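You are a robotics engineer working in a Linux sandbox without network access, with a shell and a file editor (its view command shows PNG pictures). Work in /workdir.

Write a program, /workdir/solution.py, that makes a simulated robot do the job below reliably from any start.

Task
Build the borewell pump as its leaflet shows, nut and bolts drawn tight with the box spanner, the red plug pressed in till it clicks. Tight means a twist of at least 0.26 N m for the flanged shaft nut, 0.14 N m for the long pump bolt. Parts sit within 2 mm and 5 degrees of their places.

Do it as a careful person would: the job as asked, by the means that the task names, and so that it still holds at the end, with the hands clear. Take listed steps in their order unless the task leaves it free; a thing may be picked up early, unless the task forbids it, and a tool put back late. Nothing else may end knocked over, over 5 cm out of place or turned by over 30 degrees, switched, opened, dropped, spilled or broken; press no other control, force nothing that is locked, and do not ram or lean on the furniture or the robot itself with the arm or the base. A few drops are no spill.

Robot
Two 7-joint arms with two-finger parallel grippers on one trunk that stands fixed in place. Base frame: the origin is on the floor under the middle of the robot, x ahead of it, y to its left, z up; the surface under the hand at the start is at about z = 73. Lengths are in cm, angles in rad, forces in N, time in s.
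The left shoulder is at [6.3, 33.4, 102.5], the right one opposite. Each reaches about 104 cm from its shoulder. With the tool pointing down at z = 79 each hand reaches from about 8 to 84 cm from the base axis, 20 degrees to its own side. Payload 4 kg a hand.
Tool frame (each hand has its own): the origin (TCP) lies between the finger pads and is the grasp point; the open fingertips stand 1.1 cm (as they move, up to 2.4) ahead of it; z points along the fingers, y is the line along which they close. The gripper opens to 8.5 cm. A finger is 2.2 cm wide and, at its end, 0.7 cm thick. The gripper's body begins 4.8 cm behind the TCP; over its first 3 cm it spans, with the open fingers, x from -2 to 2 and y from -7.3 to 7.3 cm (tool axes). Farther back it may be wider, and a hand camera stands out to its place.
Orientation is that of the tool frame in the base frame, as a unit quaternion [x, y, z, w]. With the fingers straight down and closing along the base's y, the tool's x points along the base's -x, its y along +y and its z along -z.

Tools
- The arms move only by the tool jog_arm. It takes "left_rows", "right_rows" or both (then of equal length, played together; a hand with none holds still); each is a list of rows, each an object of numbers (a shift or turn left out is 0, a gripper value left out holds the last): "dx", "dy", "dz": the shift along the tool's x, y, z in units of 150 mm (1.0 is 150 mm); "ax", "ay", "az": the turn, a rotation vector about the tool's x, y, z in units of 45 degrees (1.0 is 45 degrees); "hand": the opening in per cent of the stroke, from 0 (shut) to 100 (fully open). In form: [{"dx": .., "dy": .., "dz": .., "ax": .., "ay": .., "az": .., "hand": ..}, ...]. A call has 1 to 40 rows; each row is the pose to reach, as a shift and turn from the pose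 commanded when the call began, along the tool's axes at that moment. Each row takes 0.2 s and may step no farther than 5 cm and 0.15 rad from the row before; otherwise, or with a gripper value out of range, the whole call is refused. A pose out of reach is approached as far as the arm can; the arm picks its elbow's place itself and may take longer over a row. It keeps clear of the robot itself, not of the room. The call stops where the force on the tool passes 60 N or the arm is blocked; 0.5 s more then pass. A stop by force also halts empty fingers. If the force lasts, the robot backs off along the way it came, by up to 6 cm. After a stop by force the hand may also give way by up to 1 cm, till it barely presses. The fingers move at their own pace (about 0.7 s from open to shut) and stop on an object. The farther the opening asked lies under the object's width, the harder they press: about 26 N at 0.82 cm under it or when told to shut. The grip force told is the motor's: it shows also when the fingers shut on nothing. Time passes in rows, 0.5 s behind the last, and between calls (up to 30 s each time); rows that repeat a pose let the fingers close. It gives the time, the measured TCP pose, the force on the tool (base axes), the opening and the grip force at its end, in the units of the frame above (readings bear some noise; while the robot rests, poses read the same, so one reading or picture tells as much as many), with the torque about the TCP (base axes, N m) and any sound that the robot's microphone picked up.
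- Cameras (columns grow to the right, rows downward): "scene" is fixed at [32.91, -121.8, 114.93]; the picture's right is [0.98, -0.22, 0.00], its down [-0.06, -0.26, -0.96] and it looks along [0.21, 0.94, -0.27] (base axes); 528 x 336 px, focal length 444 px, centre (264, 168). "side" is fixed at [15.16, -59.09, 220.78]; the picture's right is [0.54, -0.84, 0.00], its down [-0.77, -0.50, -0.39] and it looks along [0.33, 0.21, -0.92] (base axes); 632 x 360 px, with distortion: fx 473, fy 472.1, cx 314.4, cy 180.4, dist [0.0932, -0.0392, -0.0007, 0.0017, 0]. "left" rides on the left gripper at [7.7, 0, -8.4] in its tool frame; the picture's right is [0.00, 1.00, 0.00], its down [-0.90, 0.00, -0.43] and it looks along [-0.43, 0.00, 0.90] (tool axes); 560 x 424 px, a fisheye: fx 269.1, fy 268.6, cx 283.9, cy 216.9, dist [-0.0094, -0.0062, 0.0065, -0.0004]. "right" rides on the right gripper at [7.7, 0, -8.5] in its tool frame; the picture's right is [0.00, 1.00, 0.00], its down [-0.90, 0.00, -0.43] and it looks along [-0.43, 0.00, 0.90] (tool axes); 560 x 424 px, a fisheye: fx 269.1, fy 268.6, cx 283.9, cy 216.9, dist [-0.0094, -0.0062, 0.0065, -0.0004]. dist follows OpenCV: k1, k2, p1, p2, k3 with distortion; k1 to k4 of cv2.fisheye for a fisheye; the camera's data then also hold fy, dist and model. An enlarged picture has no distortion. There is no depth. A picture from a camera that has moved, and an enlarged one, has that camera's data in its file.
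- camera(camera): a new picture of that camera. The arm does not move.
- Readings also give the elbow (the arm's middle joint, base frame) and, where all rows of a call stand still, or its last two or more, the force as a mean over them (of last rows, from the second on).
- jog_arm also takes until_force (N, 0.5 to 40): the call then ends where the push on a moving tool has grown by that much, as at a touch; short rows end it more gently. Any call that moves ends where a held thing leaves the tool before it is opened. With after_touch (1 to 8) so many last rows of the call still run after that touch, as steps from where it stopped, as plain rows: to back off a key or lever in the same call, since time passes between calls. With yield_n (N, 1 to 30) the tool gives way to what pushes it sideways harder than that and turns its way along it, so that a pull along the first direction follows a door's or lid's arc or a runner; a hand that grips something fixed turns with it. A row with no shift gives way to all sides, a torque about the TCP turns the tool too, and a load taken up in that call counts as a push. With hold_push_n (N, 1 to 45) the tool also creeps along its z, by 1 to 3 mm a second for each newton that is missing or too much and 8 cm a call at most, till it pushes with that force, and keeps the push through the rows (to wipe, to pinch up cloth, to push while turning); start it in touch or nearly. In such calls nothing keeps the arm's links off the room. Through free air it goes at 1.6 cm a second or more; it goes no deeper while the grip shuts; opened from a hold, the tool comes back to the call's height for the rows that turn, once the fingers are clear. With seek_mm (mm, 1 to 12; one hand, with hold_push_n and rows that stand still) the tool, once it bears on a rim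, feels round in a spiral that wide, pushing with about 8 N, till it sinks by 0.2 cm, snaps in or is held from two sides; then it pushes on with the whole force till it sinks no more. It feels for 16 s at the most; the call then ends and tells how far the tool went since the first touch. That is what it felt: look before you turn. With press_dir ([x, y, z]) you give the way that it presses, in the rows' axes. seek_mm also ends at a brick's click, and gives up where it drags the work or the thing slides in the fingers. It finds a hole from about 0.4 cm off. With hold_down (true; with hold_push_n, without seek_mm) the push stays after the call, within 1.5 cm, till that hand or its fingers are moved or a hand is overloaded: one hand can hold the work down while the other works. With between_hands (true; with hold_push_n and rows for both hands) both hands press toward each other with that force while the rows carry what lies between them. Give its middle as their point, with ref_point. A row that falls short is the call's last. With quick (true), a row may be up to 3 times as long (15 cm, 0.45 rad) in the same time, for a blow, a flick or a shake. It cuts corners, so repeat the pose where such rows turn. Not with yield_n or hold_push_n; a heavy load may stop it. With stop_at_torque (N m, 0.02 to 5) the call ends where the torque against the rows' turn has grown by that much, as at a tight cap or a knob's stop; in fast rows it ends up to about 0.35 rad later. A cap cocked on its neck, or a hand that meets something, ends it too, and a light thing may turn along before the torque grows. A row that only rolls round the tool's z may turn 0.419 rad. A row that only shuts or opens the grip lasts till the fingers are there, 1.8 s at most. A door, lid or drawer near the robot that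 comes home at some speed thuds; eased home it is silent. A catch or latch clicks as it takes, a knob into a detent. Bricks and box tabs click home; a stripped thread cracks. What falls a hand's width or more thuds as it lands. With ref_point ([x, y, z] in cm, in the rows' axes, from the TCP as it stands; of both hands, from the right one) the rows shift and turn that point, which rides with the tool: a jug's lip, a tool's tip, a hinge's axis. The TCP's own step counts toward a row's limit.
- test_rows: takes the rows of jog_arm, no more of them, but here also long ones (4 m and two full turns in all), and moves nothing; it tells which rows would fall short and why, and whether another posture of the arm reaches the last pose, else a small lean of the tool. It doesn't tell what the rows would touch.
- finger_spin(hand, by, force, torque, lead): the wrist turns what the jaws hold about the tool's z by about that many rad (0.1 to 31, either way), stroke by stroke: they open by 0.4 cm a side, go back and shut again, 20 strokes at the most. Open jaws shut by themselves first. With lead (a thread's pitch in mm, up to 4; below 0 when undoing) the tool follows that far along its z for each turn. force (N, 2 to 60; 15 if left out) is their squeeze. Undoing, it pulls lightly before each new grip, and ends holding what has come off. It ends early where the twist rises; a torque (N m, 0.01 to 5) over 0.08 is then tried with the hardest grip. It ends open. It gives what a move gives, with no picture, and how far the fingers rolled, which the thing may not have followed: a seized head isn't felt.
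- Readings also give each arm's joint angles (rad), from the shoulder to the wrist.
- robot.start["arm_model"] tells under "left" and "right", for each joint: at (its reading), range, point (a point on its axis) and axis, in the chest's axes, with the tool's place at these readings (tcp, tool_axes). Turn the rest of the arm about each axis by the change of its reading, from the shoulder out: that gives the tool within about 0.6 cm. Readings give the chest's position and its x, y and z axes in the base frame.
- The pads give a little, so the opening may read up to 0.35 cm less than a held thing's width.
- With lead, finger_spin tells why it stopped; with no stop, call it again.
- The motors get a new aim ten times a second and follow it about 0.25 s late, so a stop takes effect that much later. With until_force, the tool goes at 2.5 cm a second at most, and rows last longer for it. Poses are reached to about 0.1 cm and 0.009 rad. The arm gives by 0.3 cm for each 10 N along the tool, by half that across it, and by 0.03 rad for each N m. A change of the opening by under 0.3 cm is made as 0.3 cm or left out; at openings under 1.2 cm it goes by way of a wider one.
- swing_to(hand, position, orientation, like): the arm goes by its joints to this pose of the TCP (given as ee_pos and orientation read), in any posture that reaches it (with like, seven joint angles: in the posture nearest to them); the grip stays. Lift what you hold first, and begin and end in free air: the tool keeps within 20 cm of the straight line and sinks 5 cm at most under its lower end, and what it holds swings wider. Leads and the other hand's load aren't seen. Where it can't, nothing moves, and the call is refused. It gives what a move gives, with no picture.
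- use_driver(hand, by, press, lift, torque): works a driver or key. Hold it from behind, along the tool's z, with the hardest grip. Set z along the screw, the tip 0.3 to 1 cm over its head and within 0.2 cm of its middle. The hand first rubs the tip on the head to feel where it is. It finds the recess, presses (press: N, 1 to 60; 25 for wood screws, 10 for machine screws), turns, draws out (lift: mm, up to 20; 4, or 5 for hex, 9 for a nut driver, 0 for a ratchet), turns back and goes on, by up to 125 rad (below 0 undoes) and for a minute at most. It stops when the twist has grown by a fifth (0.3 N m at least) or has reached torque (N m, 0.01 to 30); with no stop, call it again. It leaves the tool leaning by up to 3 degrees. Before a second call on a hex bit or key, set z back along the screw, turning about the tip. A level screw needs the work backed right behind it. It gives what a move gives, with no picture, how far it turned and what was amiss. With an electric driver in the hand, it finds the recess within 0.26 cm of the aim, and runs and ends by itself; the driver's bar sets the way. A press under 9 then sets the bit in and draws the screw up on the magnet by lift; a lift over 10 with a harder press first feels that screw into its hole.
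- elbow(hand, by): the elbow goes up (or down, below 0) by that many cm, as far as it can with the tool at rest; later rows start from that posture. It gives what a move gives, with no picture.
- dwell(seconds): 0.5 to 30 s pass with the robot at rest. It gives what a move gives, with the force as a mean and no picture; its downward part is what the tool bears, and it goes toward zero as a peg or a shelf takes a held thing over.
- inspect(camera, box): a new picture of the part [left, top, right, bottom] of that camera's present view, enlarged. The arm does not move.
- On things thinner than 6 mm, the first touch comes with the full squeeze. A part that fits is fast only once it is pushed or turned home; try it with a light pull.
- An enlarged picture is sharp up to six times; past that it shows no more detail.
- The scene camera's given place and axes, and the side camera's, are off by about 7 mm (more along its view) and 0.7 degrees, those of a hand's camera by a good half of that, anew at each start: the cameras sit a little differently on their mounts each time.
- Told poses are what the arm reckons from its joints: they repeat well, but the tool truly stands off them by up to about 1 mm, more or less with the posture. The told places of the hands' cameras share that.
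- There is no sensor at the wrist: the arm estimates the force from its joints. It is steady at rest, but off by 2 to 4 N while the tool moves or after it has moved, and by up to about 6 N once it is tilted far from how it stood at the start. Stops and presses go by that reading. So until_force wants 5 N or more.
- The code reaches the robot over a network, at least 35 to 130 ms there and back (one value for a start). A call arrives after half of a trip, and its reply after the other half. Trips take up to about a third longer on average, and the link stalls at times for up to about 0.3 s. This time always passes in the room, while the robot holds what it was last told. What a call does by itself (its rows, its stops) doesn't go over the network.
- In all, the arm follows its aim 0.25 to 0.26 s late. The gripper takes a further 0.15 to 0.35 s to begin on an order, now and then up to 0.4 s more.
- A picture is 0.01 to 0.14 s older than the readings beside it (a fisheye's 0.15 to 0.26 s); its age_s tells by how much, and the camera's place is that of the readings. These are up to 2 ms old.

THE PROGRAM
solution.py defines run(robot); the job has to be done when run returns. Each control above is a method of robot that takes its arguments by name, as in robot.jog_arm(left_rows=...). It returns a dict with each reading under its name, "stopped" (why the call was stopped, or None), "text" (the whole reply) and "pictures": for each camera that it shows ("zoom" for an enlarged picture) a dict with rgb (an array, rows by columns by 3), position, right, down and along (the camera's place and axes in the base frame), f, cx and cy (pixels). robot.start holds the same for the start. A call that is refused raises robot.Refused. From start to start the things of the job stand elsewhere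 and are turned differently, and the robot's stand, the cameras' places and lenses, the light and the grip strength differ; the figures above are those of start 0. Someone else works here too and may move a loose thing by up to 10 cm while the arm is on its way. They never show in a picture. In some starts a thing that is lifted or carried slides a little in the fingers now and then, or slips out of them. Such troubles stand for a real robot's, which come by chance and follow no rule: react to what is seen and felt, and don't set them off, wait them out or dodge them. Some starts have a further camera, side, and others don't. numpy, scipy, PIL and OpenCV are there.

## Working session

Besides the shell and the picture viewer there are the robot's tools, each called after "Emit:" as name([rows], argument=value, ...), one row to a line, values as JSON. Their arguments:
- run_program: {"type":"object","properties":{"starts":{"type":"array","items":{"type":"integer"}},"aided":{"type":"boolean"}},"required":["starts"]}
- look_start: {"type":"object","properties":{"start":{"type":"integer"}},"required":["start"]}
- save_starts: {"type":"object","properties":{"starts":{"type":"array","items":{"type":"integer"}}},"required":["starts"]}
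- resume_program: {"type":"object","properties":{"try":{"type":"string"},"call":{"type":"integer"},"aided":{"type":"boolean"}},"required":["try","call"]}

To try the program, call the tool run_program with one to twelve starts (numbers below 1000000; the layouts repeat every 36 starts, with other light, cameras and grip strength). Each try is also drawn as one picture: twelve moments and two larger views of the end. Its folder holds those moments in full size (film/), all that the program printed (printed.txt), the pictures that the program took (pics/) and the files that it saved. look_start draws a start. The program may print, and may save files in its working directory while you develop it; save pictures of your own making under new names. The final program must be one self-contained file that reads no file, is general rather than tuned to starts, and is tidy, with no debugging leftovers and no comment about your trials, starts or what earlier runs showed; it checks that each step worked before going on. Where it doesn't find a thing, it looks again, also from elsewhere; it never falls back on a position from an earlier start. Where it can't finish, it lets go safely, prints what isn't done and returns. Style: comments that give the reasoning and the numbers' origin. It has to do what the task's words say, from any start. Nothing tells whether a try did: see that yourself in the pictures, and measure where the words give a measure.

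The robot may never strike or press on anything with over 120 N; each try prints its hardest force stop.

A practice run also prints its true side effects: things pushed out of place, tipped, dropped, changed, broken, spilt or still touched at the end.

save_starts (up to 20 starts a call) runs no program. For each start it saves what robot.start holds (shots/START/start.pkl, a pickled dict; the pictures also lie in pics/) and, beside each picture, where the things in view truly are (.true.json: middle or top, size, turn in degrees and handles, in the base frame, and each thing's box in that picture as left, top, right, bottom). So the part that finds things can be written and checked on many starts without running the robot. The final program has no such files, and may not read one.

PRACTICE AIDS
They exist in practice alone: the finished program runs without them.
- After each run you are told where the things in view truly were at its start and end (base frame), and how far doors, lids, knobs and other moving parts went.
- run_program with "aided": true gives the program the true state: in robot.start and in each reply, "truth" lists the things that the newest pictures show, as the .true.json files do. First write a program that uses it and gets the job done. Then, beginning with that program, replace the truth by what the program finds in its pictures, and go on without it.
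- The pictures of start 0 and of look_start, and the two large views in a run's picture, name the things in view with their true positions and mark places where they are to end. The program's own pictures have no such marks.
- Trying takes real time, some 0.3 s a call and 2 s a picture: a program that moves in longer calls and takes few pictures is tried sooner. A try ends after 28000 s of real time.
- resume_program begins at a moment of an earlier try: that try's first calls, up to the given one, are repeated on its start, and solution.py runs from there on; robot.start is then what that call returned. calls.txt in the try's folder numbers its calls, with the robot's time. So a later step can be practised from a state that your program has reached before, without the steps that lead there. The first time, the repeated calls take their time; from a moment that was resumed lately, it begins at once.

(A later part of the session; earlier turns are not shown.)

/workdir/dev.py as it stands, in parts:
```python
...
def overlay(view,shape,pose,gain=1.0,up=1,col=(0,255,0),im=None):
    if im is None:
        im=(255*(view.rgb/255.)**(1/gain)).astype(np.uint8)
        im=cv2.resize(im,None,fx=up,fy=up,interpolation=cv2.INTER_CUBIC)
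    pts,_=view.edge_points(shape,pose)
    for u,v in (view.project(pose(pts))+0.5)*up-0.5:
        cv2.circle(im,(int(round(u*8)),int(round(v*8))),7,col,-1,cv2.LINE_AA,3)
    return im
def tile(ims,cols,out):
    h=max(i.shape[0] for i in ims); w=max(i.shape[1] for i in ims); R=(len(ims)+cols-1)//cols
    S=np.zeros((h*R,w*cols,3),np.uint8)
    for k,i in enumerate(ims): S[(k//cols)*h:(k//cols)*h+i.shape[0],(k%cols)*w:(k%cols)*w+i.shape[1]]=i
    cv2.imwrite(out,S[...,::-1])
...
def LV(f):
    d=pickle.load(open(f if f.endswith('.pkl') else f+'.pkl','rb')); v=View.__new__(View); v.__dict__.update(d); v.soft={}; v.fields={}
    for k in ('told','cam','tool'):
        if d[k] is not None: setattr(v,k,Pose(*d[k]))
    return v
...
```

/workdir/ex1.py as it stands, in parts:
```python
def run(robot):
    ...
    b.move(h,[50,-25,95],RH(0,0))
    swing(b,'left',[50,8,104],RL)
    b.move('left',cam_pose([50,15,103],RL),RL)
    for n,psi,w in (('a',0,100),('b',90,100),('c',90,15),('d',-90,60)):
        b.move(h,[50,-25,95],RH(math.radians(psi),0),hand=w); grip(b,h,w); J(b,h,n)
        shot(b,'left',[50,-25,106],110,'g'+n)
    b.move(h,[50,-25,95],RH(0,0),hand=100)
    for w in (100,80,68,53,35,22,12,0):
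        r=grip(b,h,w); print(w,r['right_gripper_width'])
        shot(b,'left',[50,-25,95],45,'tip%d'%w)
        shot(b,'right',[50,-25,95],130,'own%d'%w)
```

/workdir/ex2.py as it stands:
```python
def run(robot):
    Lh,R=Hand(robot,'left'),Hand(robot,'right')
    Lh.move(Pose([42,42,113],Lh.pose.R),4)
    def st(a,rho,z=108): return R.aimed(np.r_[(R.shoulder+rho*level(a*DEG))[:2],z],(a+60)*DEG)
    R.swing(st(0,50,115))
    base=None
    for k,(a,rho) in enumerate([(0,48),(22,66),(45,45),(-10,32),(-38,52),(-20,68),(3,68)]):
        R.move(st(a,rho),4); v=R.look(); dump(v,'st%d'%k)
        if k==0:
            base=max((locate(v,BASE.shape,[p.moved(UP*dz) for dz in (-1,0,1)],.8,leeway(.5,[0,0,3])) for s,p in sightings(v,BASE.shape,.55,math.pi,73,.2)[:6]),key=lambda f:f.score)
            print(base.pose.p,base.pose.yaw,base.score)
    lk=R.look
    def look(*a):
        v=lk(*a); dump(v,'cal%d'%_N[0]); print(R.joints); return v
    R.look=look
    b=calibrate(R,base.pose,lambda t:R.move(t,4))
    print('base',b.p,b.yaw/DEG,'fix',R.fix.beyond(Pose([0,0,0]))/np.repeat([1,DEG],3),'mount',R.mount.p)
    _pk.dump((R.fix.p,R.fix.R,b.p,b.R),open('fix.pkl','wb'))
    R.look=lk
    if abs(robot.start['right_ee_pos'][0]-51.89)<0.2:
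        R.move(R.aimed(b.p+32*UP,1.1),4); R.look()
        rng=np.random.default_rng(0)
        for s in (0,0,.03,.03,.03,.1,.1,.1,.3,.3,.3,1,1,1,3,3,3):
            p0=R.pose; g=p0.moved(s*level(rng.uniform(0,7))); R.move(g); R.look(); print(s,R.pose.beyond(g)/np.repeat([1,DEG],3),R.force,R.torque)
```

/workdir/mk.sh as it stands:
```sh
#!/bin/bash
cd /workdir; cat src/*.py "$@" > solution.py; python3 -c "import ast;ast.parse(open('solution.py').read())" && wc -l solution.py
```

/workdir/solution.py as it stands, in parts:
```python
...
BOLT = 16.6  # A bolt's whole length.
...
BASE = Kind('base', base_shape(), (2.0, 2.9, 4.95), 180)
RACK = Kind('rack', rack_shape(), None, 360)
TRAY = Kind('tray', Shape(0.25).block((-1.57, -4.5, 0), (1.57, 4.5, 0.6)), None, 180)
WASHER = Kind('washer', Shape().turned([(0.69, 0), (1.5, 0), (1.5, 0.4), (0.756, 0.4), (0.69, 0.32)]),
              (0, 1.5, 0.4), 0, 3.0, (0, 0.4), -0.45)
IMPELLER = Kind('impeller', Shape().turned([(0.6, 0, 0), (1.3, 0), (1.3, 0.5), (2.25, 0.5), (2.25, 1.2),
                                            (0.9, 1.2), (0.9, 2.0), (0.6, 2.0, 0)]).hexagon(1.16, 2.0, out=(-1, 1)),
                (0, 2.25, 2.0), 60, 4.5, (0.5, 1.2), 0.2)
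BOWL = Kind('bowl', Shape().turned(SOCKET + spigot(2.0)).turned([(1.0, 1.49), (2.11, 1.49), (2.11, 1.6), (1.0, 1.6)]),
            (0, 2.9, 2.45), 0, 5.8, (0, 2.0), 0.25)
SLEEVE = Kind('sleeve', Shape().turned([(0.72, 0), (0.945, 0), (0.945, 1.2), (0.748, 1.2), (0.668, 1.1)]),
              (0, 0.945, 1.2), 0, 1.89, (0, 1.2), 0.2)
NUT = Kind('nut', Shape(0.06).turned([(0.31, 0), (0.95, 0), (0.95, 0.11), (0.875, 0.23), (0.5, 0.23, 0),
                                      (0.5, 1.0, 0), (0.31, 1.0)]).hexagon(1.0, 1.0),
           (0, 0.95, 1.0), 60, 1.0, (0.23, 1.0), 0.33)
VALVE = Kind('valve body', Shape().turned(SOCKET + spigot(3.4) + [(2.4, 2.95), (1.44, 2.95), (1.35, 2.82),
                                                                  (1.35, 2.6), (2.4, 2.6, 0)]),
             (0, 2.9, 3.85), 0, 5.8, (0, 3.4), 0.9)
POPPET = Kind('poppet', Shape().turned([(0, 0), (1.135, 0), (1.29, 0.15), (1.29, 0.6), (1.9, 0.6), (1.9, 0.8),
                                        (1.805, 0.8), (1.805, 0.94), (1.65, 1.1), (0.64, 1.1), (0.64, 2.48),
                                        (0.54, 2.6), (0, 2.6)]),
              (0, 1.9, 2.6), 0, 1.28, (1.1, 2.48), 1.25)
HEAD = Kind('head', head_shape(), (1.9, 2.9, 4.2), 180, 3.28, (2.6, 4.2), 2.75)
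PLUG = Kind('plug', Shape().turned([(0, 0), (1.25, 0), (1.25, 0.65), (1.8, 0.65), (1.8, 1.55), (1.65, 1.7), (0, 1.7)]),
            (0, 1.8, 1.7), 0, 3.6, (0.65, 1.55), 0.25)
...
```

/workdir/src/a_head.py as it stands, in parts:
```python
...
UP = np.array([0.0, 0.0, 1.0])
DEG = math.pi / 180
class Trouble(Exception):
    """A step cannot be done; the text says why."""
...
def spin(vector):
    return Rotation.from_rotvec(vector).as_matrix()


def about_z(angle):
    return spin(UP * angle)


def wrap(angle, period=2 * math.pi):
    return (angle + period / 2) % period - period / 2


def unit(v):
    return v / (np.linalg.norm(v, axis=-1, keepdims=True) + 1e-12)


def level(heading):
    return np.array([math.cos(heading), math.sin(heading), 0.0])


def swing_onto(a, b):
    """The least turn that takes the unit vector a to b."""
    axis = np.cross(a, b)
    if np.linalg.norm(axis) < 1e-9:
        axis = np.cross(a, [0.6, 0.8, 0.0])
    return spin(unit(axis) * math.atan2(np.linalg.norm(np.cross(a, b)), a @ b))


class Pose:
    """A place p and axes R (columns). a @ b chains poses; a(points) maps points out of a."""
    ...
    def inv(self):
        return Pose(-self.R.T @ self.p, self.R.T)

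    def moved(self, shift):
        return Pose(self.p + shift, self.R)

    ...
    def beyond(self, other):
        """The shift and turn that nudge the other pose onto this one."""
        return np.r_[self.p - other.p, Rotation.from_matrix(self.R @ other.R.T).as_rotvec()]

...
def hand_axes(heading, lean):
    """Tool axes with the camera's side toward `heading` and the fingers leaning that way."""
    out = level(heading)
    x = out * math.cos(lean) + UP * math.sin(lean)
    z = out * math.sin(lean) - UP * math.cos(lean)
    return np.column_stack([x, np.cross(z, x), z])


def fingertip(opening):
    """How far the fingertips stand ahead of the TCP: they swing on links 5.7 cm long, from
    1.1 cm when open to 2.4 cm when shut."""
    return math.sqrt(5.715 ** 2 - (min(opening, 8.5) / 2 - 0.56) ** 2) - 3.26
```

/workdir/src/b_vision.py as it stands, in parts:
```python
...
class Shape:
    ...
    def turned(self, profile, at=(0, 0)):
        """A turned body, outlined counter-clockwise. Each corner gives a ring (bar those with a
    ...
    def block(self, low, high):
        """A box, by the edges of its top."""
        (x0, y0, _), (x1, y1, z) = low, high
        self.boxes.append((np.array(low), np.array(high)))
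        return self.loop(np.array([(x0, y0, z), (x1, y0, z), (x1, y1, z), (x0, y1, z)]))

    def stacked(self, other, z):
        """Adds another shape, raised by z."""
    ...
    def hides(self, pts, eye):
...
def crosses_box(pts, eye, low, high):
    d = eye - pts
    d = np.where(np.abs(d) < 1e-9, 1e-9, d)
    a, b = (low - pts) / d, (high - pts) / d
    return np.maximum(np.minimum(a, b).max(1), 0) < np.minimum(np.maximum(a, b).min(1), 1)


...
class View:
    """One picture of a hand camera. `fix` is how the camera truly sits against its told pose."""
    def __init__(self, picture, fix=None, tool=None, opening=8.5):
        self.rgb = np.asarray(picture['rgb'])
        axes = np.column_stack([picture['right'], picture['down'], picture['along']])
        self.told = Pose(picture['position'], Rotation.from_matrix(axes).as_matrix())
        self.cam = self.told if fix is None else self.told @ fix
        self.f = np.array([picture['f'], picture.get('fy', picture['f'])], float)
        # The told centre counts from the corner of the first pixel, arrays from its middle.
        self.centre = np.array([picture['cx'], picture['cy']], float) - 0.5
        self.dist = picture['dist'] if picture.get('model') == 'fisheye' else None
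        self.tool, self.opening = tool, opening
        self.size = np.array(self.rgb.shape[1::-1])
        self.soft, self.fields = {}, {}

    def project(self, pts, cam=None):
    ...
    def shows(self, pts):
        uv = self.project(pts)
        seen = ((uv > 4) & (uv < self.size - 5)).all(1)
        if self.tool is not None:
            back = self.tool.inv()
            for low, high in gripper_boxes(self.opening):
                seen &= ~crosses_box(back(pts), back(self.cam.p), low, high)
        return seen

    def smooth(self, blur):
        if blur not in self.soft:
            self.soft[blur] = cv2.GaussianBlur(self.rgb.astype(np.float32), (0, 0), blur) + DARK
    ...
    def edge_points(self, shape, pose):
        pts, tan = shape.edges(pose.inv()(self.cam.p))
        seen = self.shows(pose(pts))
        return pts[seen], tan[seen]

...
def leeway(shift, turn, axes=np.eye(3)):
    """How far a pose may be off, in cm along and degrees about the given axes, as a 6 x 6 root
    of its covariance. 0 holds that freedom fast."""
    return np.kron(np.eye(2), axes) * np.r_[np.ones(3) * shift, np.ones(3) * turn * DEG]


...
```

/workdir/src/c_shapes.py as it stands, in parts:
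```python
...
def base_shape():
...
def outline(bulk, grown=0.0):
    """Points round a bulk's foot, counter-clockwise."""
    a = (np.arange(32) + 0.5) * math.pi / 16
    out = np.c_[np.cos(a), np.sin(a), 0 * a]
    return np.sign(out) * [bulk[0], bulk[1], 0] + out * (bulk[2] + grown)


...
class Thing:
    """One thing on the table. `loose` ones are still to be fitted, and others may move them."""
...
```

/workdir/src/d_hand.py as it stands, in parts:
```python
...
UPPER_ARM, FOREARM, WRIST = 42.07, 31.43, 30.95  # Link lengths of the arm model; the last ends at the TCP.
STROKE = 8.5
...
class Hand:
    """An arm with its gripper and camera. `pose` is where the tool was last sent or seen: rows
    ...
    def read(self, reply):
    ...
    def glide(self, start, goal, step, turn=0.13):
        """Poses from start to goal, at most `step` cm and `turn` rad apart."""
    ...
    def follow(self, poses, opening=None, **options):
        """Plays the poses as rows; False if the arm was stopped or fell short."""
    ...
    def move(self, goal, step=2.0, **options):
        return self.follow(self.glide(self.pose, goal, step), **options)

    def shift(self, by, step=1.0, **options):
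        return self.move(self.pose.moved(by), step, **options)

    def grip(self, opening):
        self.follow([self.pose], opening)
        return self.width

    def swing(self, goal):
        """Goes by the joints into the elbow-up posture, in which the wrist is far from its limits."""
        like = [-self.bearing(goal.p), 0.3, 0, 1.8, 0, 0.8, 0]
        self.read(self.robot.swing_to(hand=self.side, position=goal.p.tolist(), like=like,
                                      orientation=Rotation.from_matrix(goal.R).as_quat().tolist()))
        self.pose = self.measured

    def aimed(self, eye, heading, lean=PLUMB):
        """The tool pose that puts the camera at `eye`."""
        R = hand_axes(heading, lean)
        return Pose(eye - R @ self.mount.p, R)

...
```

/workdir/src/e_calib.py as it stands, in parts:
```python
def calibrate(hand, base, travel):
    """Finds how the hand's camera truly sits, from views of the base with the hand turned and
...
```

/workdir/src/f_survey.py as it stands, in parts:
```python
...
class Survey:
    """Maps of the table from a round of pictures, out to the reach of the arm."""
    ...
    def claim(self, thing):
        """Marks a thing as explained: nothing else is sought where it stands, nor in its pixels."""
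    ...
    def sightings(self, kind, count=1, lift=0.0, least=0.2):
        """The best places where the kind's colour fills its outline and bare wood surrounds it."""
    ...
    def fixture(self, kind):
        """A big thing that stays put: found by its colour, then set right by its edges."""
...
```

```bash
cd /workdir && python3 - <<'E'
s=open('src/b_vision.py').read()
s=s.replace('''        self.tool, self.opening = tool, opening
''','''        self.tool, self.opening, self.screen = tool, opening, None  # The screen is a thing in the way.
''')
s=s.replace('''                seen &= ~crosses_box(back(pts), back(self.cam.p), low, high)
''','''                seen &= ~crosses_box(back(pts), back(self.cam.p), low, high)
        if self.screen is not None:
            back = self.screen.pose.inv()
            seen &= ~self.screen.kind.shape.hides(back(pts), back(self.cam.p))
''')
open('src/b_vision.py','w').write(s)
s=open('dev.py').read()
s=s.replace("v=View.__new__(View); v.__dict__.update(d);","v=View.__new__(View); v.screen=None; v.__dict__.update(d);")
open('dev.py','w').write(s)
E
cat > src/g_room.py <<'E'


# ---------------------------------------------------------------- keeping clear of things

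def skin(low, high, gap):
    """Points on the faces of a box."""
    ticks = [np.linspace(a, b, int((b - a) / gap) + 2) for a, b in zip(low, high)]
    grid = np.stack(np.meshgrid(*ticks), -1).reshape(-1, 3)
    return grid[((grid == low) | (grid == high)).any(1)]


def hand_skin(opening):
    """Points on the hand, in the tool frame: finger, links and palm, then cameras and wrist."""
    h, tip = opening / 2, fingertip(opening)
    half = np.vstack([skin((-1.1, h, tip - 0.7), (1.1, h + 0.7, tip), 0.4),
                      skin((-1.1, h, tip - 3.8), (1.1, h + 1.3, tip - 0.7), 0.6),
                      skin((-1.4, h, tip - 5.5), (1.4, h + 3.2, tip - 3.8), 0.8),
                      skin((-1.2, 4, -9.5), (1.2, 7.6, -5.2), 1.2), skin((-2, 0, -10), (2, 4.3, -4.8), 1.0),
                      skin((-6, 0, -12.5), (-3.5, 2.5, -7.8), 1.3), skin((3.5, 0, -12.8), (10.5, 1.9, -7.6), 1.3),
                      skin((3.5, 0, -17.5), (8.7, 5.2, -12.8), 1.3)])
    wrist = [outline((0, 0, 4.8)) - z * UP for z in np.arange(9.5, WRIST + 5, 1.3)]
    return np.vstack([half, half * [1, -1, 1], *wrist])


class Room:
    """The things on the table. All of them stand on it, so a map of heights tells what is free."""
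    CORNER, CELLS = np.array([-10.0, -130.0]), (1100, 750)

    def __init__(self):
        self.table = 73.0  # As told; the base's measured place replaces it.
        self.things = []

    def heights(self, margin, floor=0.0, but=None):
        """The map, with each thing grown by a margin and nothing lower than `floor` over the table."""
        tops = np.full(self.CELLS, self.table + floor, np.float32)
        blocks = [(pose([0, 0, bulk[3]])[2] + margin, pose, bulk)
                  for thing in self.things if thing is not but for pose, bulk in thing.blocks]
        for top, pose, bulk in sorted(blocks, key=lambda block: block[0]):
            if top > self.table + floor:
                foot = outline(bulk, margin)
                cells = (pose(np.vstack([foot, foot + bulk[3] * UP]))[:, :2] - self.CORNER) / GRAIN
                cv2.fillConvexPoly(tops, cv2.convexHull(np.int32(np.rint(cells))), float(top))
        return tops

    def shortfall(self, tops, points):
        """By how much the points have to rise to clear the map."""
        col, row = np.clip(np.rint((points[:, :2] - self.CORNER) / GRAIN), 0, np.array(self.CELLS[::-1]) - 1).astype(int).T
        return (tops[row, col] - points[:, 2]).max()
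E
cat > src/h_fitter.py <<'E'


# ---------------------------------------------------------------- finding, fetching and placing

SEEN = 0.45  # Fits that score less than this are not trusted: true ones reach 0.55 to 0.8.
HOVER = 6.0  # The hand looks at a thing from this far over its grasp.
# Where the camera goes for a round of pictures, as bearing (degrees) and distance from the shoulder.
STATIONS = ((0, 48), (22, 66), (45, 45), (-10, 32), (-38, 52), (-20, 68), (3, 68))
EASY = 60 * DEG  # Turned so far from straight out, a leaning hand keeps the wrist clear of its limits.


class Fitter:
    """The right arm at work; only it reaches over the pump with the fingers down."""

    def __init__(self, robot):
        self.robot, self.hand, self.room = robot, Hand(robot, 'right'), Room()
        self.load = None  # What the fingers hold, with its pose in the tool frame.
        self.wanted = [VALVE, *[BOWL] * 4, HEAD, *[IMPELLER] * 4, POPPET, PLUG, WASHER, SLEEVE, NUT]
        self.pump = base_shape()  # Grows with each part that is fitted.
        self.top = STUD
        self.base = self.rack = None

    # ------------------------------------------------------------ moving about

    def body(self, pose, points):
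        """The given points of the tool, and the underside of the forearm, at this pose."""
        wrist = pose.p - WRIST * pose.R[:, 2]
        line = wrist + np.outer(np.arange(0, FOREARM, 1.2), unit(self.hand.shoulder - wrist))
        across = unit(np.cross(self.hand.shoulder - wrist, UP))
        return np.vstack([pose(points)] + [line + 4 * side * across - 5.5 * UP for side in (-1, 0, 1)])

    def route(self, start, goal, opening, load):
        """Poses from start to goal that keep 1.5 cm from everything, and pass over the tallest
        loose part anywhere, since these may have been moved. None if the arm cannot get there."""
        points = hand_skin(opening)
        if load is not None:
            points = np.vstack([points, load.pose(outline((*load.kind.bulk[:2], load.kind.radius)))])
        tops = self.room.heights(1.5, HEAD.height + 1.2)
        line = [start] + self.hand.glide(start, goal, 2.0)
        need = np.array([pose.p[2] + self.room.shortfall(tops, self.body(pose, points)) for pose in line])
        if load is None:
            need = np.maximum(need, [pose.p[2] for pose in line])
        else:  # A load stays as low as it may, so that it has not far to fall.
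            need = np.maximum(need, min(start.p[2], goal.p[2]))
        need = np.maximum(need, np.maximum(np.r_[need[1:], 0], np.r_[0, need[:-1]]))
        need[0], need[-1] = max(need[0], start.p[2]), max(need[-1], goal.p[2])
        need = np.minimum(np.maximum.accumulate(need), np.maximum.accumulate(need[::-1])[::-1])
        stops = [start] + [pose.moved((z - pose.p[2]) * UP) for pose, z in zip(line, need)] + [goal]
        if any(self.hand.bend(pose) is None for pose in stops[1:]):
            return None
        # The repeated poses at both ends let the lagging arm finish rising before it sets off.
        return [pose for a, b in zip(stops, stops[1:])
                for pose in self.hand.glide(a, b, 2.5) + [b] * (a is start or b is stops[-2])]

    def travel(self, goal, opening=None):
        widest = max(self.hand.width, opening or 0)
        poses = self.route(self.hand.pose, goal, widest, self.load)
        if poses is None:
            raise Trouble('there is no clear way for the hand')
        if not self.hand.follow(poses, opening):
            raise Trouble(f'the arm was held up on its way ({self.hand.reply["stopped"]})')

    def station(self, bearing, distance, height=35.0):
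        eye = self.hand.shoulder + distance * level(bearing * DEG)
        return self.hand.aimed(np.r_[eye[:2], self.room.table + height], bearing * DEG + EASY)

    def tour(self):
        views = []
        for station in STATIONS:
            self.travel(self.station(*station), STROKE)
            views.append(self.hand.look())
        return views

    # ------------------------------------------------------------ finding things

    def set_up(self):
        """Parks the left arm, finds what is fixed to the table and sets the camera by the base."""
        left = Hand(self.robot, 'left')
        left.move(Pose(left.shoulder + [36, 9, 10], left.pose.R), 4)
        self.hand.swing(self.station(0, 50, 42))
        views = self.tour()
        survey = Survey(views, self.room.table)
        self.room.things = [survey.fixture(kind) for kind in (BASE, LEAFLET)]
        self.base = calibrate(self.hand, self.room.things[0].pose, self.travel)
        self.room.table = self.base.p[2]
        for view in views:
            view.cam = view.told @ self.hand.fix
        survey = Survey(views, self.room.table)
        self.room.things = [Thing(BASE, self.base), survey.fixture(LEAFLET)]
        for thing in self.room.things:
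            survey.claim(thing)
        rack = survey.fixture(RACK)
        handles = survey.sightings(SPANNER, least=0.1)
        survey.claim(rack)
        tray = survey.fixture(TRAY)
        washers = survey.sightings(WASHER, lift=1.5)
        if not handles or not washers:
            raise Trouble('the spanner or the washer is nowhere to be seen')
        # Rack and tray look alike from both ends; the spanner and the washer tell which is which.
        for thing, mark, end in ((rack, handles[0], -1), (tray, washers[0], 1)):
            if thing.pose.inv()(mark.p)[1] * end < 0:
                thing.pose = thing.pose @ Pose([0, 0, 0], about_z(math.pi))
        self.rack = rack.pose
        self.room.things += [rack, tray, Thing(SPANNER, handles[0], True), Thing(WASHER, washers[0], True),
                             Thing(NUT, tray.pose @ Pose([0, -2.5, 1.2]), True)]
        self.room.things += [Thing(BOLT, rack.pose @ Pose([0, y, 0.4]), True) for y in (1.7, 6.2)]
        self.take_stock(survey)

    def take_stock(self, survey, refuted=()):
        """Finds the parts that lie on the table, bar at places where a close look has found none."""
        self.room.things = [thing for thing in self.room.things
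                            if not (thing.loose and thing.kind is not SPANNER and thing.pose.p[2] < self.room.table + 0.2)]
        for thing in self.room.things:
            survey.claim(thing)
        for kind in dict.fromkeys(self.wanted):
            missing = self.wanted.count(kind) - len(self.spare(kind))
            wrong = [thing.pose.p for thing in refuted if thing.kind is kind]
            found = survey.sightings(kind, missing + len(wrong)) if missing else []
            found = [pose for pose in found if all(np.linalg.norm(pose.p - p) > 1 for p in wrong)]
            for pose in found[:missing]:
                self.room.things.append(Thing(kind, pose, True))
                survey.claim(self.room.things[-1])

    def spare(self, kind):
        return [thing for thing in self.room.things if thing.kind is kind and thing.loose]

    def examine(self, thing):
        """Measures a thing from close by; False if it is not there."""
        kind, pose = thing.kind, thing.pose
        view = self.hand.look(pose([0, 0, kind.face]), max(kind.bulk[:2]) + kind.radius + 1.5)
        turns = np.arange(-30, 30, 10) * DEG if kind.period else [0]
        fit = locate(view, kind.shape, [pose @ Pose([0, 0, 0], about_z(turn)) for turn in turns], 1.2,
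                     leeway([0.3, 0.3, 0.1], [0, 0, 8 if kind.period else 0]), len(turns))
        if fit.score > SEEN:
            thing.pose = fit.pose
        return fit.score > SEEN

    # ------------------------------------------------------------ taking things

    def grasp_at(self, thing, heading, lean):
        """The tool pose whose pads take the thing, their lowest corners at its `floor` height."""
        R = swing_onto(UP, thing.pose.R[:, 2]) @ hand_axes(heading, lean)
        back = 0.7 * math.sin(lean)  # Leaning pads hold more of a low wall near their lower edge.
        point = thing.pose([0, 0, thing.kind.floor + (1.1 - back) * math.sin(lean)])
        return Pose(point - R @ [-back, 0, fingertip(thing.kind.width)], R)

    def awkward(self, pose):
        """A cost for the arm's posture at a pose; infinite out of reach."""
        bend = self.hand.bend(pose)
        if bend is None:
            return math.inf
        turn = self.hand.heading(pose) - self.hand.bearing(pose.p)
        return abs(turn - EASY) + 5 * max(0.4 - bend, 0) + 10 * max(abs(turn) - 95 * DEG, 0)

    def delivery(self, held, target, period):
        """The easiest tool pose that brings a held thing to its target, or to one that looks the same."""
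        poses = [target @ Pose([0, 0, 0], about_z(turn)) @ held.inv()
                 for turn in np.arange(0, 2 * math.pi - 0.01, period or 5 * DEG)]
        return min(poses, key=self.awkward)

    def plan_grasp(self, thing, leans, target):
        """The best clear grasp from which the thing can be brought to the target, and the opening."""
        kind = thing.kind
        opening = kind.width + 1.6
        points = np.vstack([hand_skin(opening), hand_skin(kind.width)])
        maps = [self.room.heights(margin, -0.6, thing) for margin in (0.15, 0.5, 1.0, 2.0)]
        bearing = self.hand.bearing(thing.pose.p)
        if kind in (NUT, BOLT):  # The pads go on two flats.
            headings = thing.pose.yaw + np.arange(0, 360, 60) * DEG
        else:
            headings = bearing + np.arange(-90, 91, 10) * DEG
        plans = []
        for rank, lean in enumerate(leans):
            for heading in headings:
                grasp = self.grasp_at(thing, heading, lean * DEG)
                cost = self.awkward(grasp) + self.awkward(grasp.moved(HOVER * UP))
                if cost < math.inf:
                    tight = sum(self.room.shortfall(tops, self.body(grasp, points)) > 0 for tops in maps)
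                    if tight < len(maps):
                        plans.append((cost / 2 + 0.5 * rank + 0.4 * tight ** 2, grasp))
        if kind is HEAD:
            plans = [(cost + self.awkward(self.delivery(grasp.inv() @ thing.pose, target, kind.period)), grasp)
                     for cost, grasp in plans]
        for _, grasp in sorted(plans, key=lambda plan: plan[0]):
            load = Thing(kind, grasp.inv() @ thing.pose)
            above = self.delivery(load.pose, target, kind.period)
            if self.route(grasp, above, opening, load) and self.route(self.hand.pose, grasp.moved(HOVER * UP), STROKE, None):
                return grasp, opening
        raise Trouble(f'the {kind.name} cannot be reached')

    def fetch(self, kind, leans, target):
        """Finds a part of this kind and takes hold of it."""
        hand, refuted = self.hand, []
        for attempt in range(6):
            spare = self.spare(kind)
            if not spare:
                self.take_stock(Survey(self.tour(), self.room.table), refuted)
                continue
            thing = min(spare, key=lambda thing: np.linalg.norm(thing.pose.p - hand.shoulder))
            grasp, opening = self.plan_grasp(thing, leans, target)
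            self.travel(grasp.moved(HOVER * UP), opening)
            if not self.examine(thing):
                self.room.things.remove(thing)
                refuted.append(thing)
                self.take_stock(Survey(self.tour(), self.room.table), refuted)
                continue
            grasp, opening = self.plan_grasp(thing, leans, target)
            self.travel(grasp.moved(HOVER * UP), opening)
            if hand.move(grasp, 0.5, until_force=10) and abs(hand.grip(max(kind.width - 0.9, 0)) - kind.width) < 0.3:
                pose = hand.pose.inv() @ thing.pose
                self.load = Thing(kind, pose.moved(-pose([0, 0, kind.floor]) * [0, 1, 0]))  # The jaws centre it.
                self.room.things.remove(thing)
                return
            hand.grip(opening)
            hand.shift(HOVER * UP)
        raise Trouble(f'the {kind.name} could not be found and taken')

    # ------------------------------------------------------------ putting parts on the pump

    def sight(self, target):
        """Holds the load just short of the pump's top and measures both in one picture, in which
        the camera's own errors drop out. Gives the target as that picture has it."""
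        hand, load = self.hand, self.load
        over = self.delivery(load.pose, target.moved((self.base.p[2] + self.top + 0.8 - target.p[2]) * UP), load.kind.period)
        back = (load.kind.radius + 1.2) * level(hand.heading(over))
        self.travel(over.moved(-back))
        pose = hand.pose @ load.pose
        view = hand.look(pose.p + 0.3 * back, max(load.kind.bulk[:2]) + load.kind.radius + 2.0)
        axes = about_z(hand.heading(hand.pose))
        fit = locate(view, load.kind.shape, [pose], 0.8, leeway([0.4, 0.1, 0.3], [2, 5, 5 if load.kind.period else 0], axes))
        if fit.score < SEEN:
            raise Trouble(f'the {load.kind.name} does not show in the fingers')
        load.pose = hand.pose.inv() @ fit.pose
        view.screen = Thing(load.kind, fit.pose)
        pump = locate(view, self.pump, [self.base], 0.3, leeway(0.1, 0))
        return target.moved(pump.pose.p - self.base.p)

    def upright(self, target):
        """The tool pose that puts the load at the target with the least turn about its axis."""
        pose, period = self.hand.pose @ self.load.pose, self.load.kind.period
        turn = (target.inv() @ Pose(pose.p, swing_onto(pose.R[:, 2], UP) @ pose.R)).yaw
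        if period:
            turn -= wrap(turn, period)
        return target @ Pose([0, 0, 0], about_z(turn)) @ self.load.pose.inv()

    def check(self, kind, target):
        """Looks whether a part sits at its target."""
        hand = self.hand
        heading = hand.bearing(target.p) + EASY
        eye = np.r_[target.p[:2], self.base.p[2] + self.top + 13] - 5 * level(heading + 0 * DEG) * 0
        self.travel(hand.aimed(eye, heading))
        view = hand.look(target([0, 0, kind.face]), max(kind.bulk[:2]) + max(kind.radius, 2.5) + 1)
        fit = locate(view, kind.shape, [target], 0.3, leeway([0.1, 0.1, 0.4], [2, 2, 3 if kind.period else 0]))
        return fit

    def stack(self, kind, seat, drop=0.1, leans=(30, 35, 40, 45, 50)):
        """Fits a part whose underside belongs `seat` over the table; it is let go `drop` above that."""
        hand = self.hand
        place = self.base @ Pose([0, 0, seat])
        self.fetch(kind, leans, self.base @ Pose([0, 0, self.top + 0.8]))
        goal = self.upright(self.sight(place).moved(drop * UP))
        hand.move(goal.moved((hand.pose.p[2] - goal.p[2]) * UP), 1.0)
        if not hand.move(goal, 0.3, until_force=10):
            raise Trouble(f'the {kind.name} does not go down')
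        hand.grip(kind.width + (0.5 if kind is WASHER else 1.0))
        self.load = None
        self.wanted.remove(kind)
        self.pump.stacked(kind.shape, seat)
        self.top = max(self.top, seat + kind.height)
        self.room.things.append(Thing(kind, place))
        self.check(kind, place)
E
cat > dbg.py <<'E'


# ======================= development only
import pickle as _pk, time as _time, io as _io, base64 as _b64, zlib as _zl, sys as _sys, traceback as _tb
np.set_printoptions(precision=3, suppress=True, linewidth=200, legacy='1.25')
import builtins as _bi
_LOG=open('log.txt','w',buffering=1)
say=_bi.print
def print(*a,**k): _bi.print(*a,file=_LOG)
_N={'call':0,'pic':0,'t':0}
def dump(view,name):
    d={k:v for k,v in view.__dict__.items() if k not in('soft','fields','screen')}
    for k in ('told','cam','tool'): d[k]=None if d[k] is None else (d[k].p,d[k].R)
    _pk.dump(d,open(name+'.pkl','wb'))
class _Spy:
    def __init__(s,r): s._r=r; s.start=r.start; s.Refused=r.Refused
    def __getattr__(s,n):
        f=getattr(s._r,n)
        def g(**k):
            _N['call']+=1; rep=f(**k); _N['t']=rep.get('time_s',_N['t'])
            if n in('finger_spin','use_driver') or rep.get('stopped') or 'seek_mm' in k or any(w in rep['text'] for w in('click','thud','crack','Sound','sound')):
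                print('  #%d t%.0f %s'%(_N['call'],_N['t'],n),{a:b for a,b in k.items() if 'rows' not in a},'|',' '.join(l for l in rep['text'].split('\n') if not l.startswith(('left_','right_','chest','time_s'))),'F',rep.get('right_force'),'T',rep.get('right_wrist_torque'),'w',rep.get('right_gripper_width'))
            return rep
        return g
_KINDS={k:v for k,v in list(globals().items()) if isinstance(v,Kind)}
def _name(shape): return next((k for k,v in _KINDS.items() if v.shape is shape),'pump')
_look=Hand.look
def _look2(s,*a,**k):
    v=_look(s,*a,**k); v.n=_N['call']; dump(v,'v%04d'%v.n); return v
Hand.look=_look2
_locate=locate
def locate(view,shape,guesses,*a,**k):
    f=_locate(view,shape,guesses,*a,**k); g=guesses[len(guesses)//2]; who=_sys._getframe(1).f_code.co_name
    if who!='calibrate':
        d=f.pose.beyond(g)/np.repeat([1,DEG],3)
        print('  #%d %s %s %.2f'%(view.n,who,_name(shape),f.score),'d',d.round(2),'sd',None if f.cov is None else (np.sqrt(np.diag(f.cov))/np.repeat([1,DEG],3)).round(2))
        _pk.dump((_name(shape),f.pose.p,f.pose.R,g.p,g.R),open('f%04d_%s.pkl'%(view.n,_name(shape)),'wb'))
        if not hasattr(view,'im'): view.im=view.rgb.copy()
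        for u,v in view.project(f.pose(view.edge_points(shape,f.pose)[0])):
            cv2.circle(view.im,(int(u*8),int(v*8)),6,(0,255,0) if _name(shape)!='pump' else (0,255,255),-1,cv2.LINE_AA,3)
        cv2.imwrite('o%04d.jpg'%view.n,view.im[...,::-1])
    return f
_CL={k:v for k,v in list(globals().items()) if isinstance(v,type) and k in('Pose','Thing','Shape','Room','Hand','View','Fitter','Builder')}
def _enc(x):
    if isinstance(x,Kind): return ('K',next(k for k,v in _KINDS.items() if v is x))
    if type(x).__name__ in _CL: return ('O',type(x).__name__,{k:_enc(v) for k,v in x.__dict__.items() if k not in('robot','reply','rgb','soft','fields')})
    if isinstance(x,list): return [_enc(v) for v in x]
    return ('V',x)
def _dec(x):
    if isinstance(x,list): return [_dec(v) for v in x]
    if x[0]=='K': return _KINDS[x[1]]
    if x[0]=='V': return x[1]
    c=_CL.get('Builder' if x[1]=='Fitter' and 'Builder' in _CL else x[1]); o=c.__new__(c); o.__dict__.update({k:_dec(v) for k,v in x[2].items()}); return o
def mark(f,name):
    print('== %s at call %d t %.0f'%(name,_N['call'],_N['t']))
    open('ck%d.txt'%_N['call'],'w').write(_b64.b64encode(_zl.compress(_pk.dumps((_N['call'],_enc(f))))).decode())
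def restore(robot,text):
    _N['call'],e=_pk.loads(_zl.decompress(_b64.b64decode(text))); f=_dec(e); f.robot=f.hand.robot=robot; return f
def guarded(fn):
    def run(robot):
        try: fn(_Spy(robot))
        except Exception as e:
            print(_tb.format_exc()); say('EXC',repr(e)[:200])
    return run
E
cat > ex3.py <<'E'
@guarded
def run(robot):
    f=Fitter(robot); f.set_up(); print('base',f.base.p,f.base.yaw/DEG,[(t.kind.name,t.pose.p.round(1)) for t in f.room.things]); mark(f,'setup')
    f.stack(WASHER,3.9,1.6); mark(f,'washer')
    for i in range(4):
        f.stack(IMPELLER,4.3+2*i,0.55); mark(f,'imp')
        f.stack(BOWL,4.5+2*i); mark(f,'bowl')
    f.stack(SLEEVE,12.3,0.5); mark(f,'sleeve')
E
./mk.sh dbg.py ex3.py
cat > t3.py <<'E'
# offline check of the planner on surveyed layouts
from t1 import *
class Rb: pass
def offline(k):
    r=Rb(); r.start=pickle.load(open(f'shots/{k}/start.pkl','rb')); return Fitter(r)
if __name__=='__main__':
  for k in (0,9,11):
    f=offline(k); V,b=views(k); f.hand.swing=lambda g:None; f.tour=lambda:V; Hand.move=lambda *a:None
    f.hand.fix=V[0].told.inv()@V[0].cam; calibrate=lambda *a:b
    import dev; dev.calibrate=calibrate
    t=time.time(); f.set_up(); print(k,time.time()-t); f.hand.pose=f.station(0,48)
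    for th in f.room.things:
        if th.loose and th.kind not in (SPANNER,BOLT):
            t=time.time()
            try:
                g,o=f.plan_grasp(th,(30,35,40,45,50),b@Pose([0,0,15.5])); print(th.kind.name[:4],th.pose.p[:2].round(),'h%.0f l%.0f'%((f.hand.heading(g)-f.hand.bearing(g.p))/DEG,180-g.tilt/DEG),'%.1fs'%(time.time()-t),end='; ')
            except Trouble as e: print(e,th.pose.p)
    print()
E
python3 t3.py
```

```text
1168 solution.py
0 22.956014394760132
wash [64. -4.] h30 l30 0.2s; nut [64. -9.] h37 l30 0.1s; valv [ 71. -27.] h61 l30 0.2s; bowl [ 57. -50.] h81 l30 0.2s; bowl [ 49. -43.] h41 l30 0.2s; bowl [ 40. -43.] h61 l30 0.2s; bowl [ 74. -62.] h60 l30 0.2s; head [ 68. -44.] h51 l30 0.3s; impe [ 38. -25.] h61 l30 0.2s; impe [ 42. -16.] h61 l30 0.2s; impe [47. -5.] h61 l30 0.4s; impe [40. -1.] h61 l30 0.3s; popp [53.  9.] h61 l30 0.3s; plug [ 56. -60.] h61 l30 0.3s; the sleeve cannot be reached [79.4    6.6   72.995]

9 23.746828317642212
wash [64. -4.] h30 l30 0.2s; nut [64. -8.] h36 l30 0.1s; valv [ 56. -40.] h61 l30 0.3s; bowl [ 42. -26.] h61 l30 0.2s; bowl [ 46. -50.] h61 l30 0.2s; bowl [ 63. -64.] h61 l30 0.2s; bowl [ 69. -21.] h61 l30 0.2s; head [ 69. -47.] h-30 l30 0.2s; the impeller cannot be reached [81.2   -0.2   73.074]
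impe [54.  6.] h61 l30 0.3s; impe [39.  7.] h61 l30 0.3s; impe [ 65. -36.] h61 l30 0.3s; popp [77. 11.] h-51 l50 0.2s; plug [ 34. -51.] h61 l30 0.1s; slee [45.  1.] h61 l30 0.2s; 
11 24.85269045829773
wash [64. -4.] h41 l30 0.2s; nut [64. -9.] h37 l30 0.1s; valv [ 69. -17.] h50 l30 0.3s; bowl [ 40. -48.] h61 l30 0.2s; bowl [ 54. -54.] h61 l30 0.3s; bowl [ 59. -37.] h61 l30 0.2s; bowl [ 67. -34.] h40 l30 0.2s; head [ 58. -71.] h30 l30 0.2s; impe [ 31. -24.] h82 l30 0.1s; impe [63. 11.] h40 l30 0.2s; impe [52. -4.] h61 l30 0.2s; impe [31.  2.] h61 l30 0.1s; popp [63. 18.] h61 l30 0.1s; plug [ 49. -35.] h61 l30 0.1s; the sleeve cannot be reached [77.2    1.    73.058]
```

Emit:
run_program(starts=[7])

```text
start 7: the program ran to its end; ended at 225 s after 90 calls; force stops 0; side effects: bw diffuser is still touched; picture: runs/012_start7/film.png
truly, at the start (base frame, cm): fibre thrust washer middle [63.7, -3.8, 74.7], turned -90.0 degrees; black stage impeller middle [64.7, 12.1, 74.0], turned 105.0 degrees; cream diffuser bowl middle [60.8, -40.7, 74.2], turned -102.0 degrees; black stage impeller middle [66.9, -17.1, 74.0], turned 158.0 degrees; cream diffuser bowl middle [70.9, -27.1, 74.2], turned 176.0 degrees; black stage impeller middle [51.8, -38.5, 74.0], turned 42.0 degrees; cream diffuser bowl middle [69.4, -40.6, 74.2], turned -176.0 degrees; black stage impeller middle [41.2, -29.0, 74.0], turned -38.0 degrees; cream diffuser bowl middle [51.0, -62.2, 74.2], turned 0.0 degrees; bronze shaft sleeve middle [46.5, -4.6, 73.6], turned 11.0 degrees; grey valve body middle [73.4, -61.7, 74.9], turned -15.0 degrees; blue valve poppet middle [41.8, 3.2, 74.3], turned 63.0 degrees; brass discharge head middle [49.5, -49.7, 75.1], turned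 -76.0 degrees; flanged shaft nut middle [63.6, -8.4, 74.7], turned -95.0 degrees; long pump bolt middle [71.8, 4.5, 81.7], turned -90.0 degrees; long pump bolt middle [72.2, 0.4, 81.7], turned -90.0 degrees
truly, at the end (base frame, cm): fibre thrust washer middle [57.5, -25.0, 77.4], turned -79.0 degrees; black stage impeller middle [64.7, 12.1, 74.0], turned 105.0 degrees; cream diffuser bowl middle [60.8, -40.7, 74.2], turned -102.0 degrees; black stage impeller middle [66.9, -17.1, 74.0], turned 158.0 degrees; cream diffuser bowl middle [70.9, -27.1, 74.2], turned 176.0 degrees; black stage impeller middle [51.8, -38.5, 74.0], turned 42.0 degrees; cream diffuser bowl middle [69.4, -40.6, 74.2], turned -176.0 degrees; black stage impeller middle [57.5, -25.0, 78.6], turned -30.0 degrees; cream diffuser bowl middle [55.7, -28.8, 89.2], turned 38.0 degrees; bronze shaft sleeve middle [46.5, -4.6, 73.6], turned 11.0 degrees; grey valve body middle [73.4, -61.7, 74.9], turned -15.0 degrees; blue valve poppet middle [41.8, 3.2, 74.3], turned 63.0 degrees; brass discharge head middle [49.5, -49.7, 75.1], turned -76.0 degrees; flanged shaft nut middle [63.6, -8.4, 74.7], turned -95.0 degrees; long pump bolt middle [71.8, 4.5, 81.7], turned -90.0 degrees; long pump bolt middle [72.2, 0.4, 81.7], turned -90.0 degrees
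EXC Trouble('the bowl does not show in the fingers')
```

```bash
cd /workdir && cut -c1-260 runs/012_start7/log.txt | grep -v '^base' | head -40; cat > ov.py <<'E'
import sys,glob,cv2,numpy as np
d=glob.glob('/workdir/runs/%03d_*%s'%(int(sys.argv[1].split('.')[0]),sys.argv[1].split('.')[1] if '.' in sys.argv[1] else ''))[0]
size=int(sys.argv[2]); ims=[]
import pickle,os
fs=sys.argv[3:] or [f[-8:-4] for f in sorted(glob.glob(d+'/o*.jpg'))]
for n in fs:
    raw=n.endswith('r'); n=int(n.rstrip('r')); f=d+'/o%04d.jpg'%n
    im=cv2.imread(f) if os.path.exists(f) and not raw else pickle.load(open(d+'/v%04d.pkl'%n,'rb'))['rgb'][...,::-1].copy()
    im=cv2.resize(im,(size,size*im.shape[0]//im.shape[1]),interpolation=cv2.INTER_AREA); im=cv2.copyMakeBorder(im,0,size-im.shape[0],0,0,0); cv2.putText(im,str(n),(3,14),0,.5,(0,255,255),1); ims.append(im)
c=min(len(ims),max(1,1260//size)); ims+=[0*ims[0]]*(-len(ims)%c)
cv2.imwrite('/workdir/v/a.png',np.vstack([np.hstack(ims[i:i+c]) for i in range(0,len(ims),c)]))
E
python3 ov.py 12 315
```

```text
== setup at call 51 t 106
  #54 examine WASHER 0.49 d [ 0.03 -0.01 -0.19  0.    0.    0.  ] sd [0.   0.   0.04 0.   0.   0.  ]
  #60 sight WASHER 0.53 d [ 0.1  -0.07  0.02  0.95 -0.1  -0.  ] sd [0.01 0.01 0.03 1.16 1.11 0.  ]
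  #60 sight pump 0.69 d [-0.01 -0.    0.04  0.    0.    0.  ] sd [0.   0.   0.03 0.   0.   0.  ]
  #66 check WASHER 0.40 d [-0.02 -0.03  0.16 -1.44  2.27 -0.02] sd [0.01 0.01 0.05 1.05 1.09 0.  ]
== washer at call 66 t 169
  #69 examine IMPELLER 0.78 d [ 0.11 -0.   -0.1   0.    0.   -9.1 ] sd [0.   0.   0.02 0.   0.   2.21]
  #75 sight IMPELLER 0.77 d [0.04 0.   0.   0.57 0.66 0.73] sd [0.01 0.01 0.02 0.37 0.42 2.06]
  #75 sight pump 0.63 d [ 0.01 -0.01  0.02  0.    0.    0.  ] sd [0.   0.01 0.03 0.   0.   0.  ]
  #81 check IMPELLER 0.55 d [ 0.01 -0.01  0.19 -0.21 -0.12 -0.08] sd [0.01 0.01 0.03 0.53 0.5  2.32]
== imp at call 81 t 202
  #84 examine BOWL 0.66 d [ 0.15  0.05 -0.09  0.    0.    0.  ] sd [0.   0.   0.01 0.   0.   0.  ]
  #90 sight BOWL 0.33 d [-0.08  0.08 -0.07 -1.05  0.68  0.  ] sd [0.01 0.01 0.01 0.47 0.41 0.  ]
Traceback (most recent call last):
  File "solution.py", line 1157, in run
    try: fn(_Spy(robot))
         ~~^^^^^^^^^^^^^
  File "solution.py", line 1167, in run
    f.stack(BOWL,4.5+2*i); mark(f,'bowl')
    ~~~~~~~^^^^^^^^^^^^^^
  File "solution.py", line 1086, in stack
    goal = self.upright(self.sight(place).moved(drop * UP))
                        ~~~~~~~~~~^^^^^^^
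  File "solution.py", line 1057, in sight
    raise Trouble(f'the {load.kind.name} does not show in the fingers')
<run_path>.Trouble: the bowl does not show in the fingers
```

View /workdir/v/a.png

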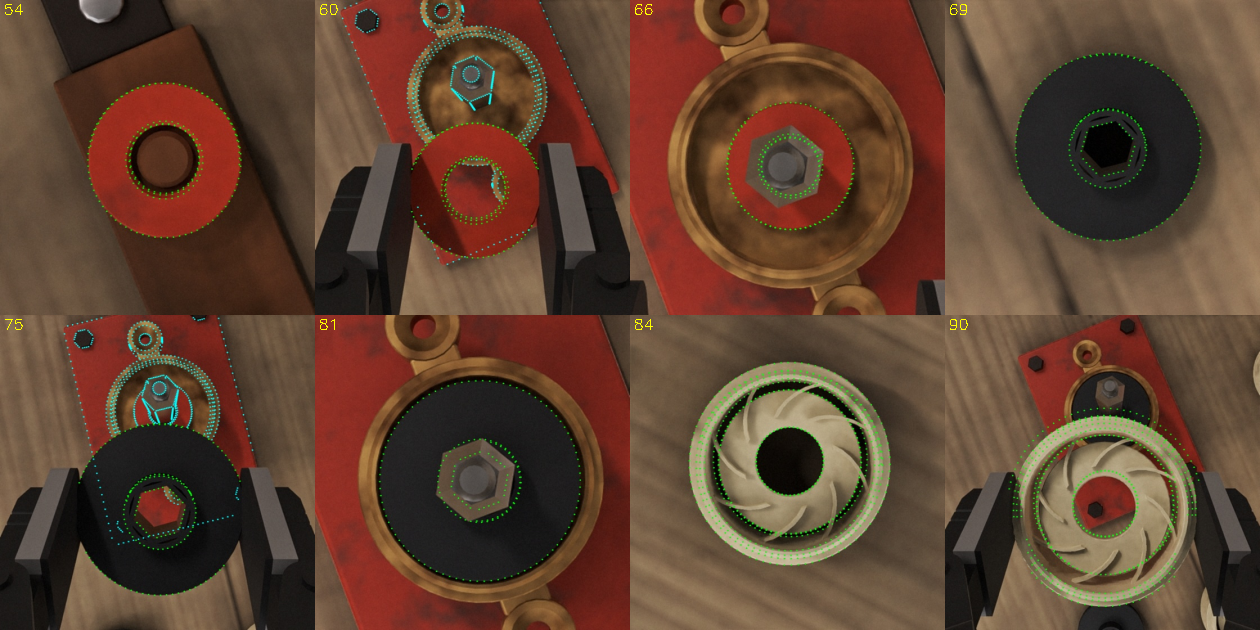

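```bash
cd /workdir && grep '^base' runs/012_start7/log.txt | cut -c1-60; sed -n 84,92p runs/012_start7/calls.txt | cut -c1-150; cat >> dev.py <<'E'
def RD(r):
    r=str(r); return glob.glob('/workdir/runs/%03d_*%s'%(int(r.split('.')[0]),r.split('.')[1] if '.' in r else ''))[0]
def VW(r,n): return LV(RD(r)+'/v%04d'%n)
def FT(r,n,name):
    _,p,R,gp,gR=pickle.load(open(RD(r)+'/f%04d_%s.pkl'%(n,name),'rb')); return Pose(p,R),Pose(gp,gR)
def dd(a,b): return (a.beyond(b)/np.repeat([1,DEG],3)).round(2)
E
python3 - <<'E'
from dev import *
v=VW(12,90); _,g=FT(12,90,'BOWL'); ax=about_z(math.atan2(v.tool.R[0,1],-v.tool.R[1,1])); y=ax[:,1]
t=time.time()
G=[g.turned(spin(y*a*DEG),g([0,0,1])).moved(-dz*UP) for a in (-12,-6,0,6,12) for dz in (0,.35,.7,1.05)]
f=locate(v,BOWL.shape,G,0.8,leeway([.4,.1,.3],[2,5,0],ax),3); print(time.time()-t,f.score,dd(f.pose,g),(v.tool.inv()@f.pose).p,(v.tool.inv()@g).p)
tile([overlay(v,BOWL.shape,f.pose)],1,'v/a.png')
E
```

```text
base [ 57.447 -24.991  73.028] -0.0472522570951898 [('base',
84 209.7 s inspect
85 211.8 s jog_arm
86 214.8 s jog_arm
87 216.8 s jog_arm
88 223.2 s jog_arm
89 224.3 s dwell
90 224.5 s inspect
1.1633024215698242 0.6468743619630252 [-0.2  -0.11 -0.63 -1.89  1.14 -0.  ] [-1.105 -0.02   2.949] [-0.634  0.119  2.489]
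```

Emit:
save_starts(starts=[12,13,14,15,16,17,18,19,20,21,22,23,24,25])

```text
shots/12: start.pkl, pics/000_scene.true.json, pics/000_right.true.json, pics/000_left.true.json, pics/000_side.true.json
shots/13: start.pkl, pics/000_scene.true.json, pics/000_right.true.json, pics/000_left.true.json, pics/000_side.true.json
shots/14: start.pkl, pics/000_scene.true.json, pics/000_right.true.json, pics/000_left.true.json, pics/000_side.true.json
shots/15: start.pkl, pics/000_scene.true.json, pics/000_right.true.json, pics/000_left.true.json, pics/000_side.true.json
shots/16: start.pkl, pics/000_scene.true.json, pics/000_right.true.json, pics/000_left.true.json, pics/000_side.true.json
shots/17: start.pkl, pics/000_scene.true.json, pics/000_right.true.json, pics/000_left.true.json, pics/000_side.true.json
shots/18: start.pkl, pics/000_scene.true.json, pics/000_right.true.json, pics/000_left.true.json, pics/000_side.true.json
shots/19: start.pkl, pics/000_scene.true.json, pics/000_right.true.json, pics/000_left.true.json, pics/000_side.true.json
shots/20: start.pkl, pics/000_scene.true.json, pics/000_right.true.json, pics/000_left.true.json, pics/000_side.true.json
shots/21: start.pkl, pics/000_scene.true.json, pics/000_right.true.json, pics/000_left.true.json, pics/000_side.true.json
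shots/22: start.pkl, pics/000_scene.true.json, pics/000_right.true.json, pics/000_left.true.json, pics/000_side.true.json
shots/23: start.pkl, pics/000_scene.true.json, pics/000_right.true.json, pics/000_left.true.json, pics/000_side.true.json
shots/24: start.pkl, pics/000_scene.true.json, pics/000_right.true.json, pics/000_left.true.json, pics/000_side.true.json
shots/25: start.pkl, pics/000_scene.true.json, pics/000_right.true.json, pics/000_left.true.json, pics/000_side.true.json
```

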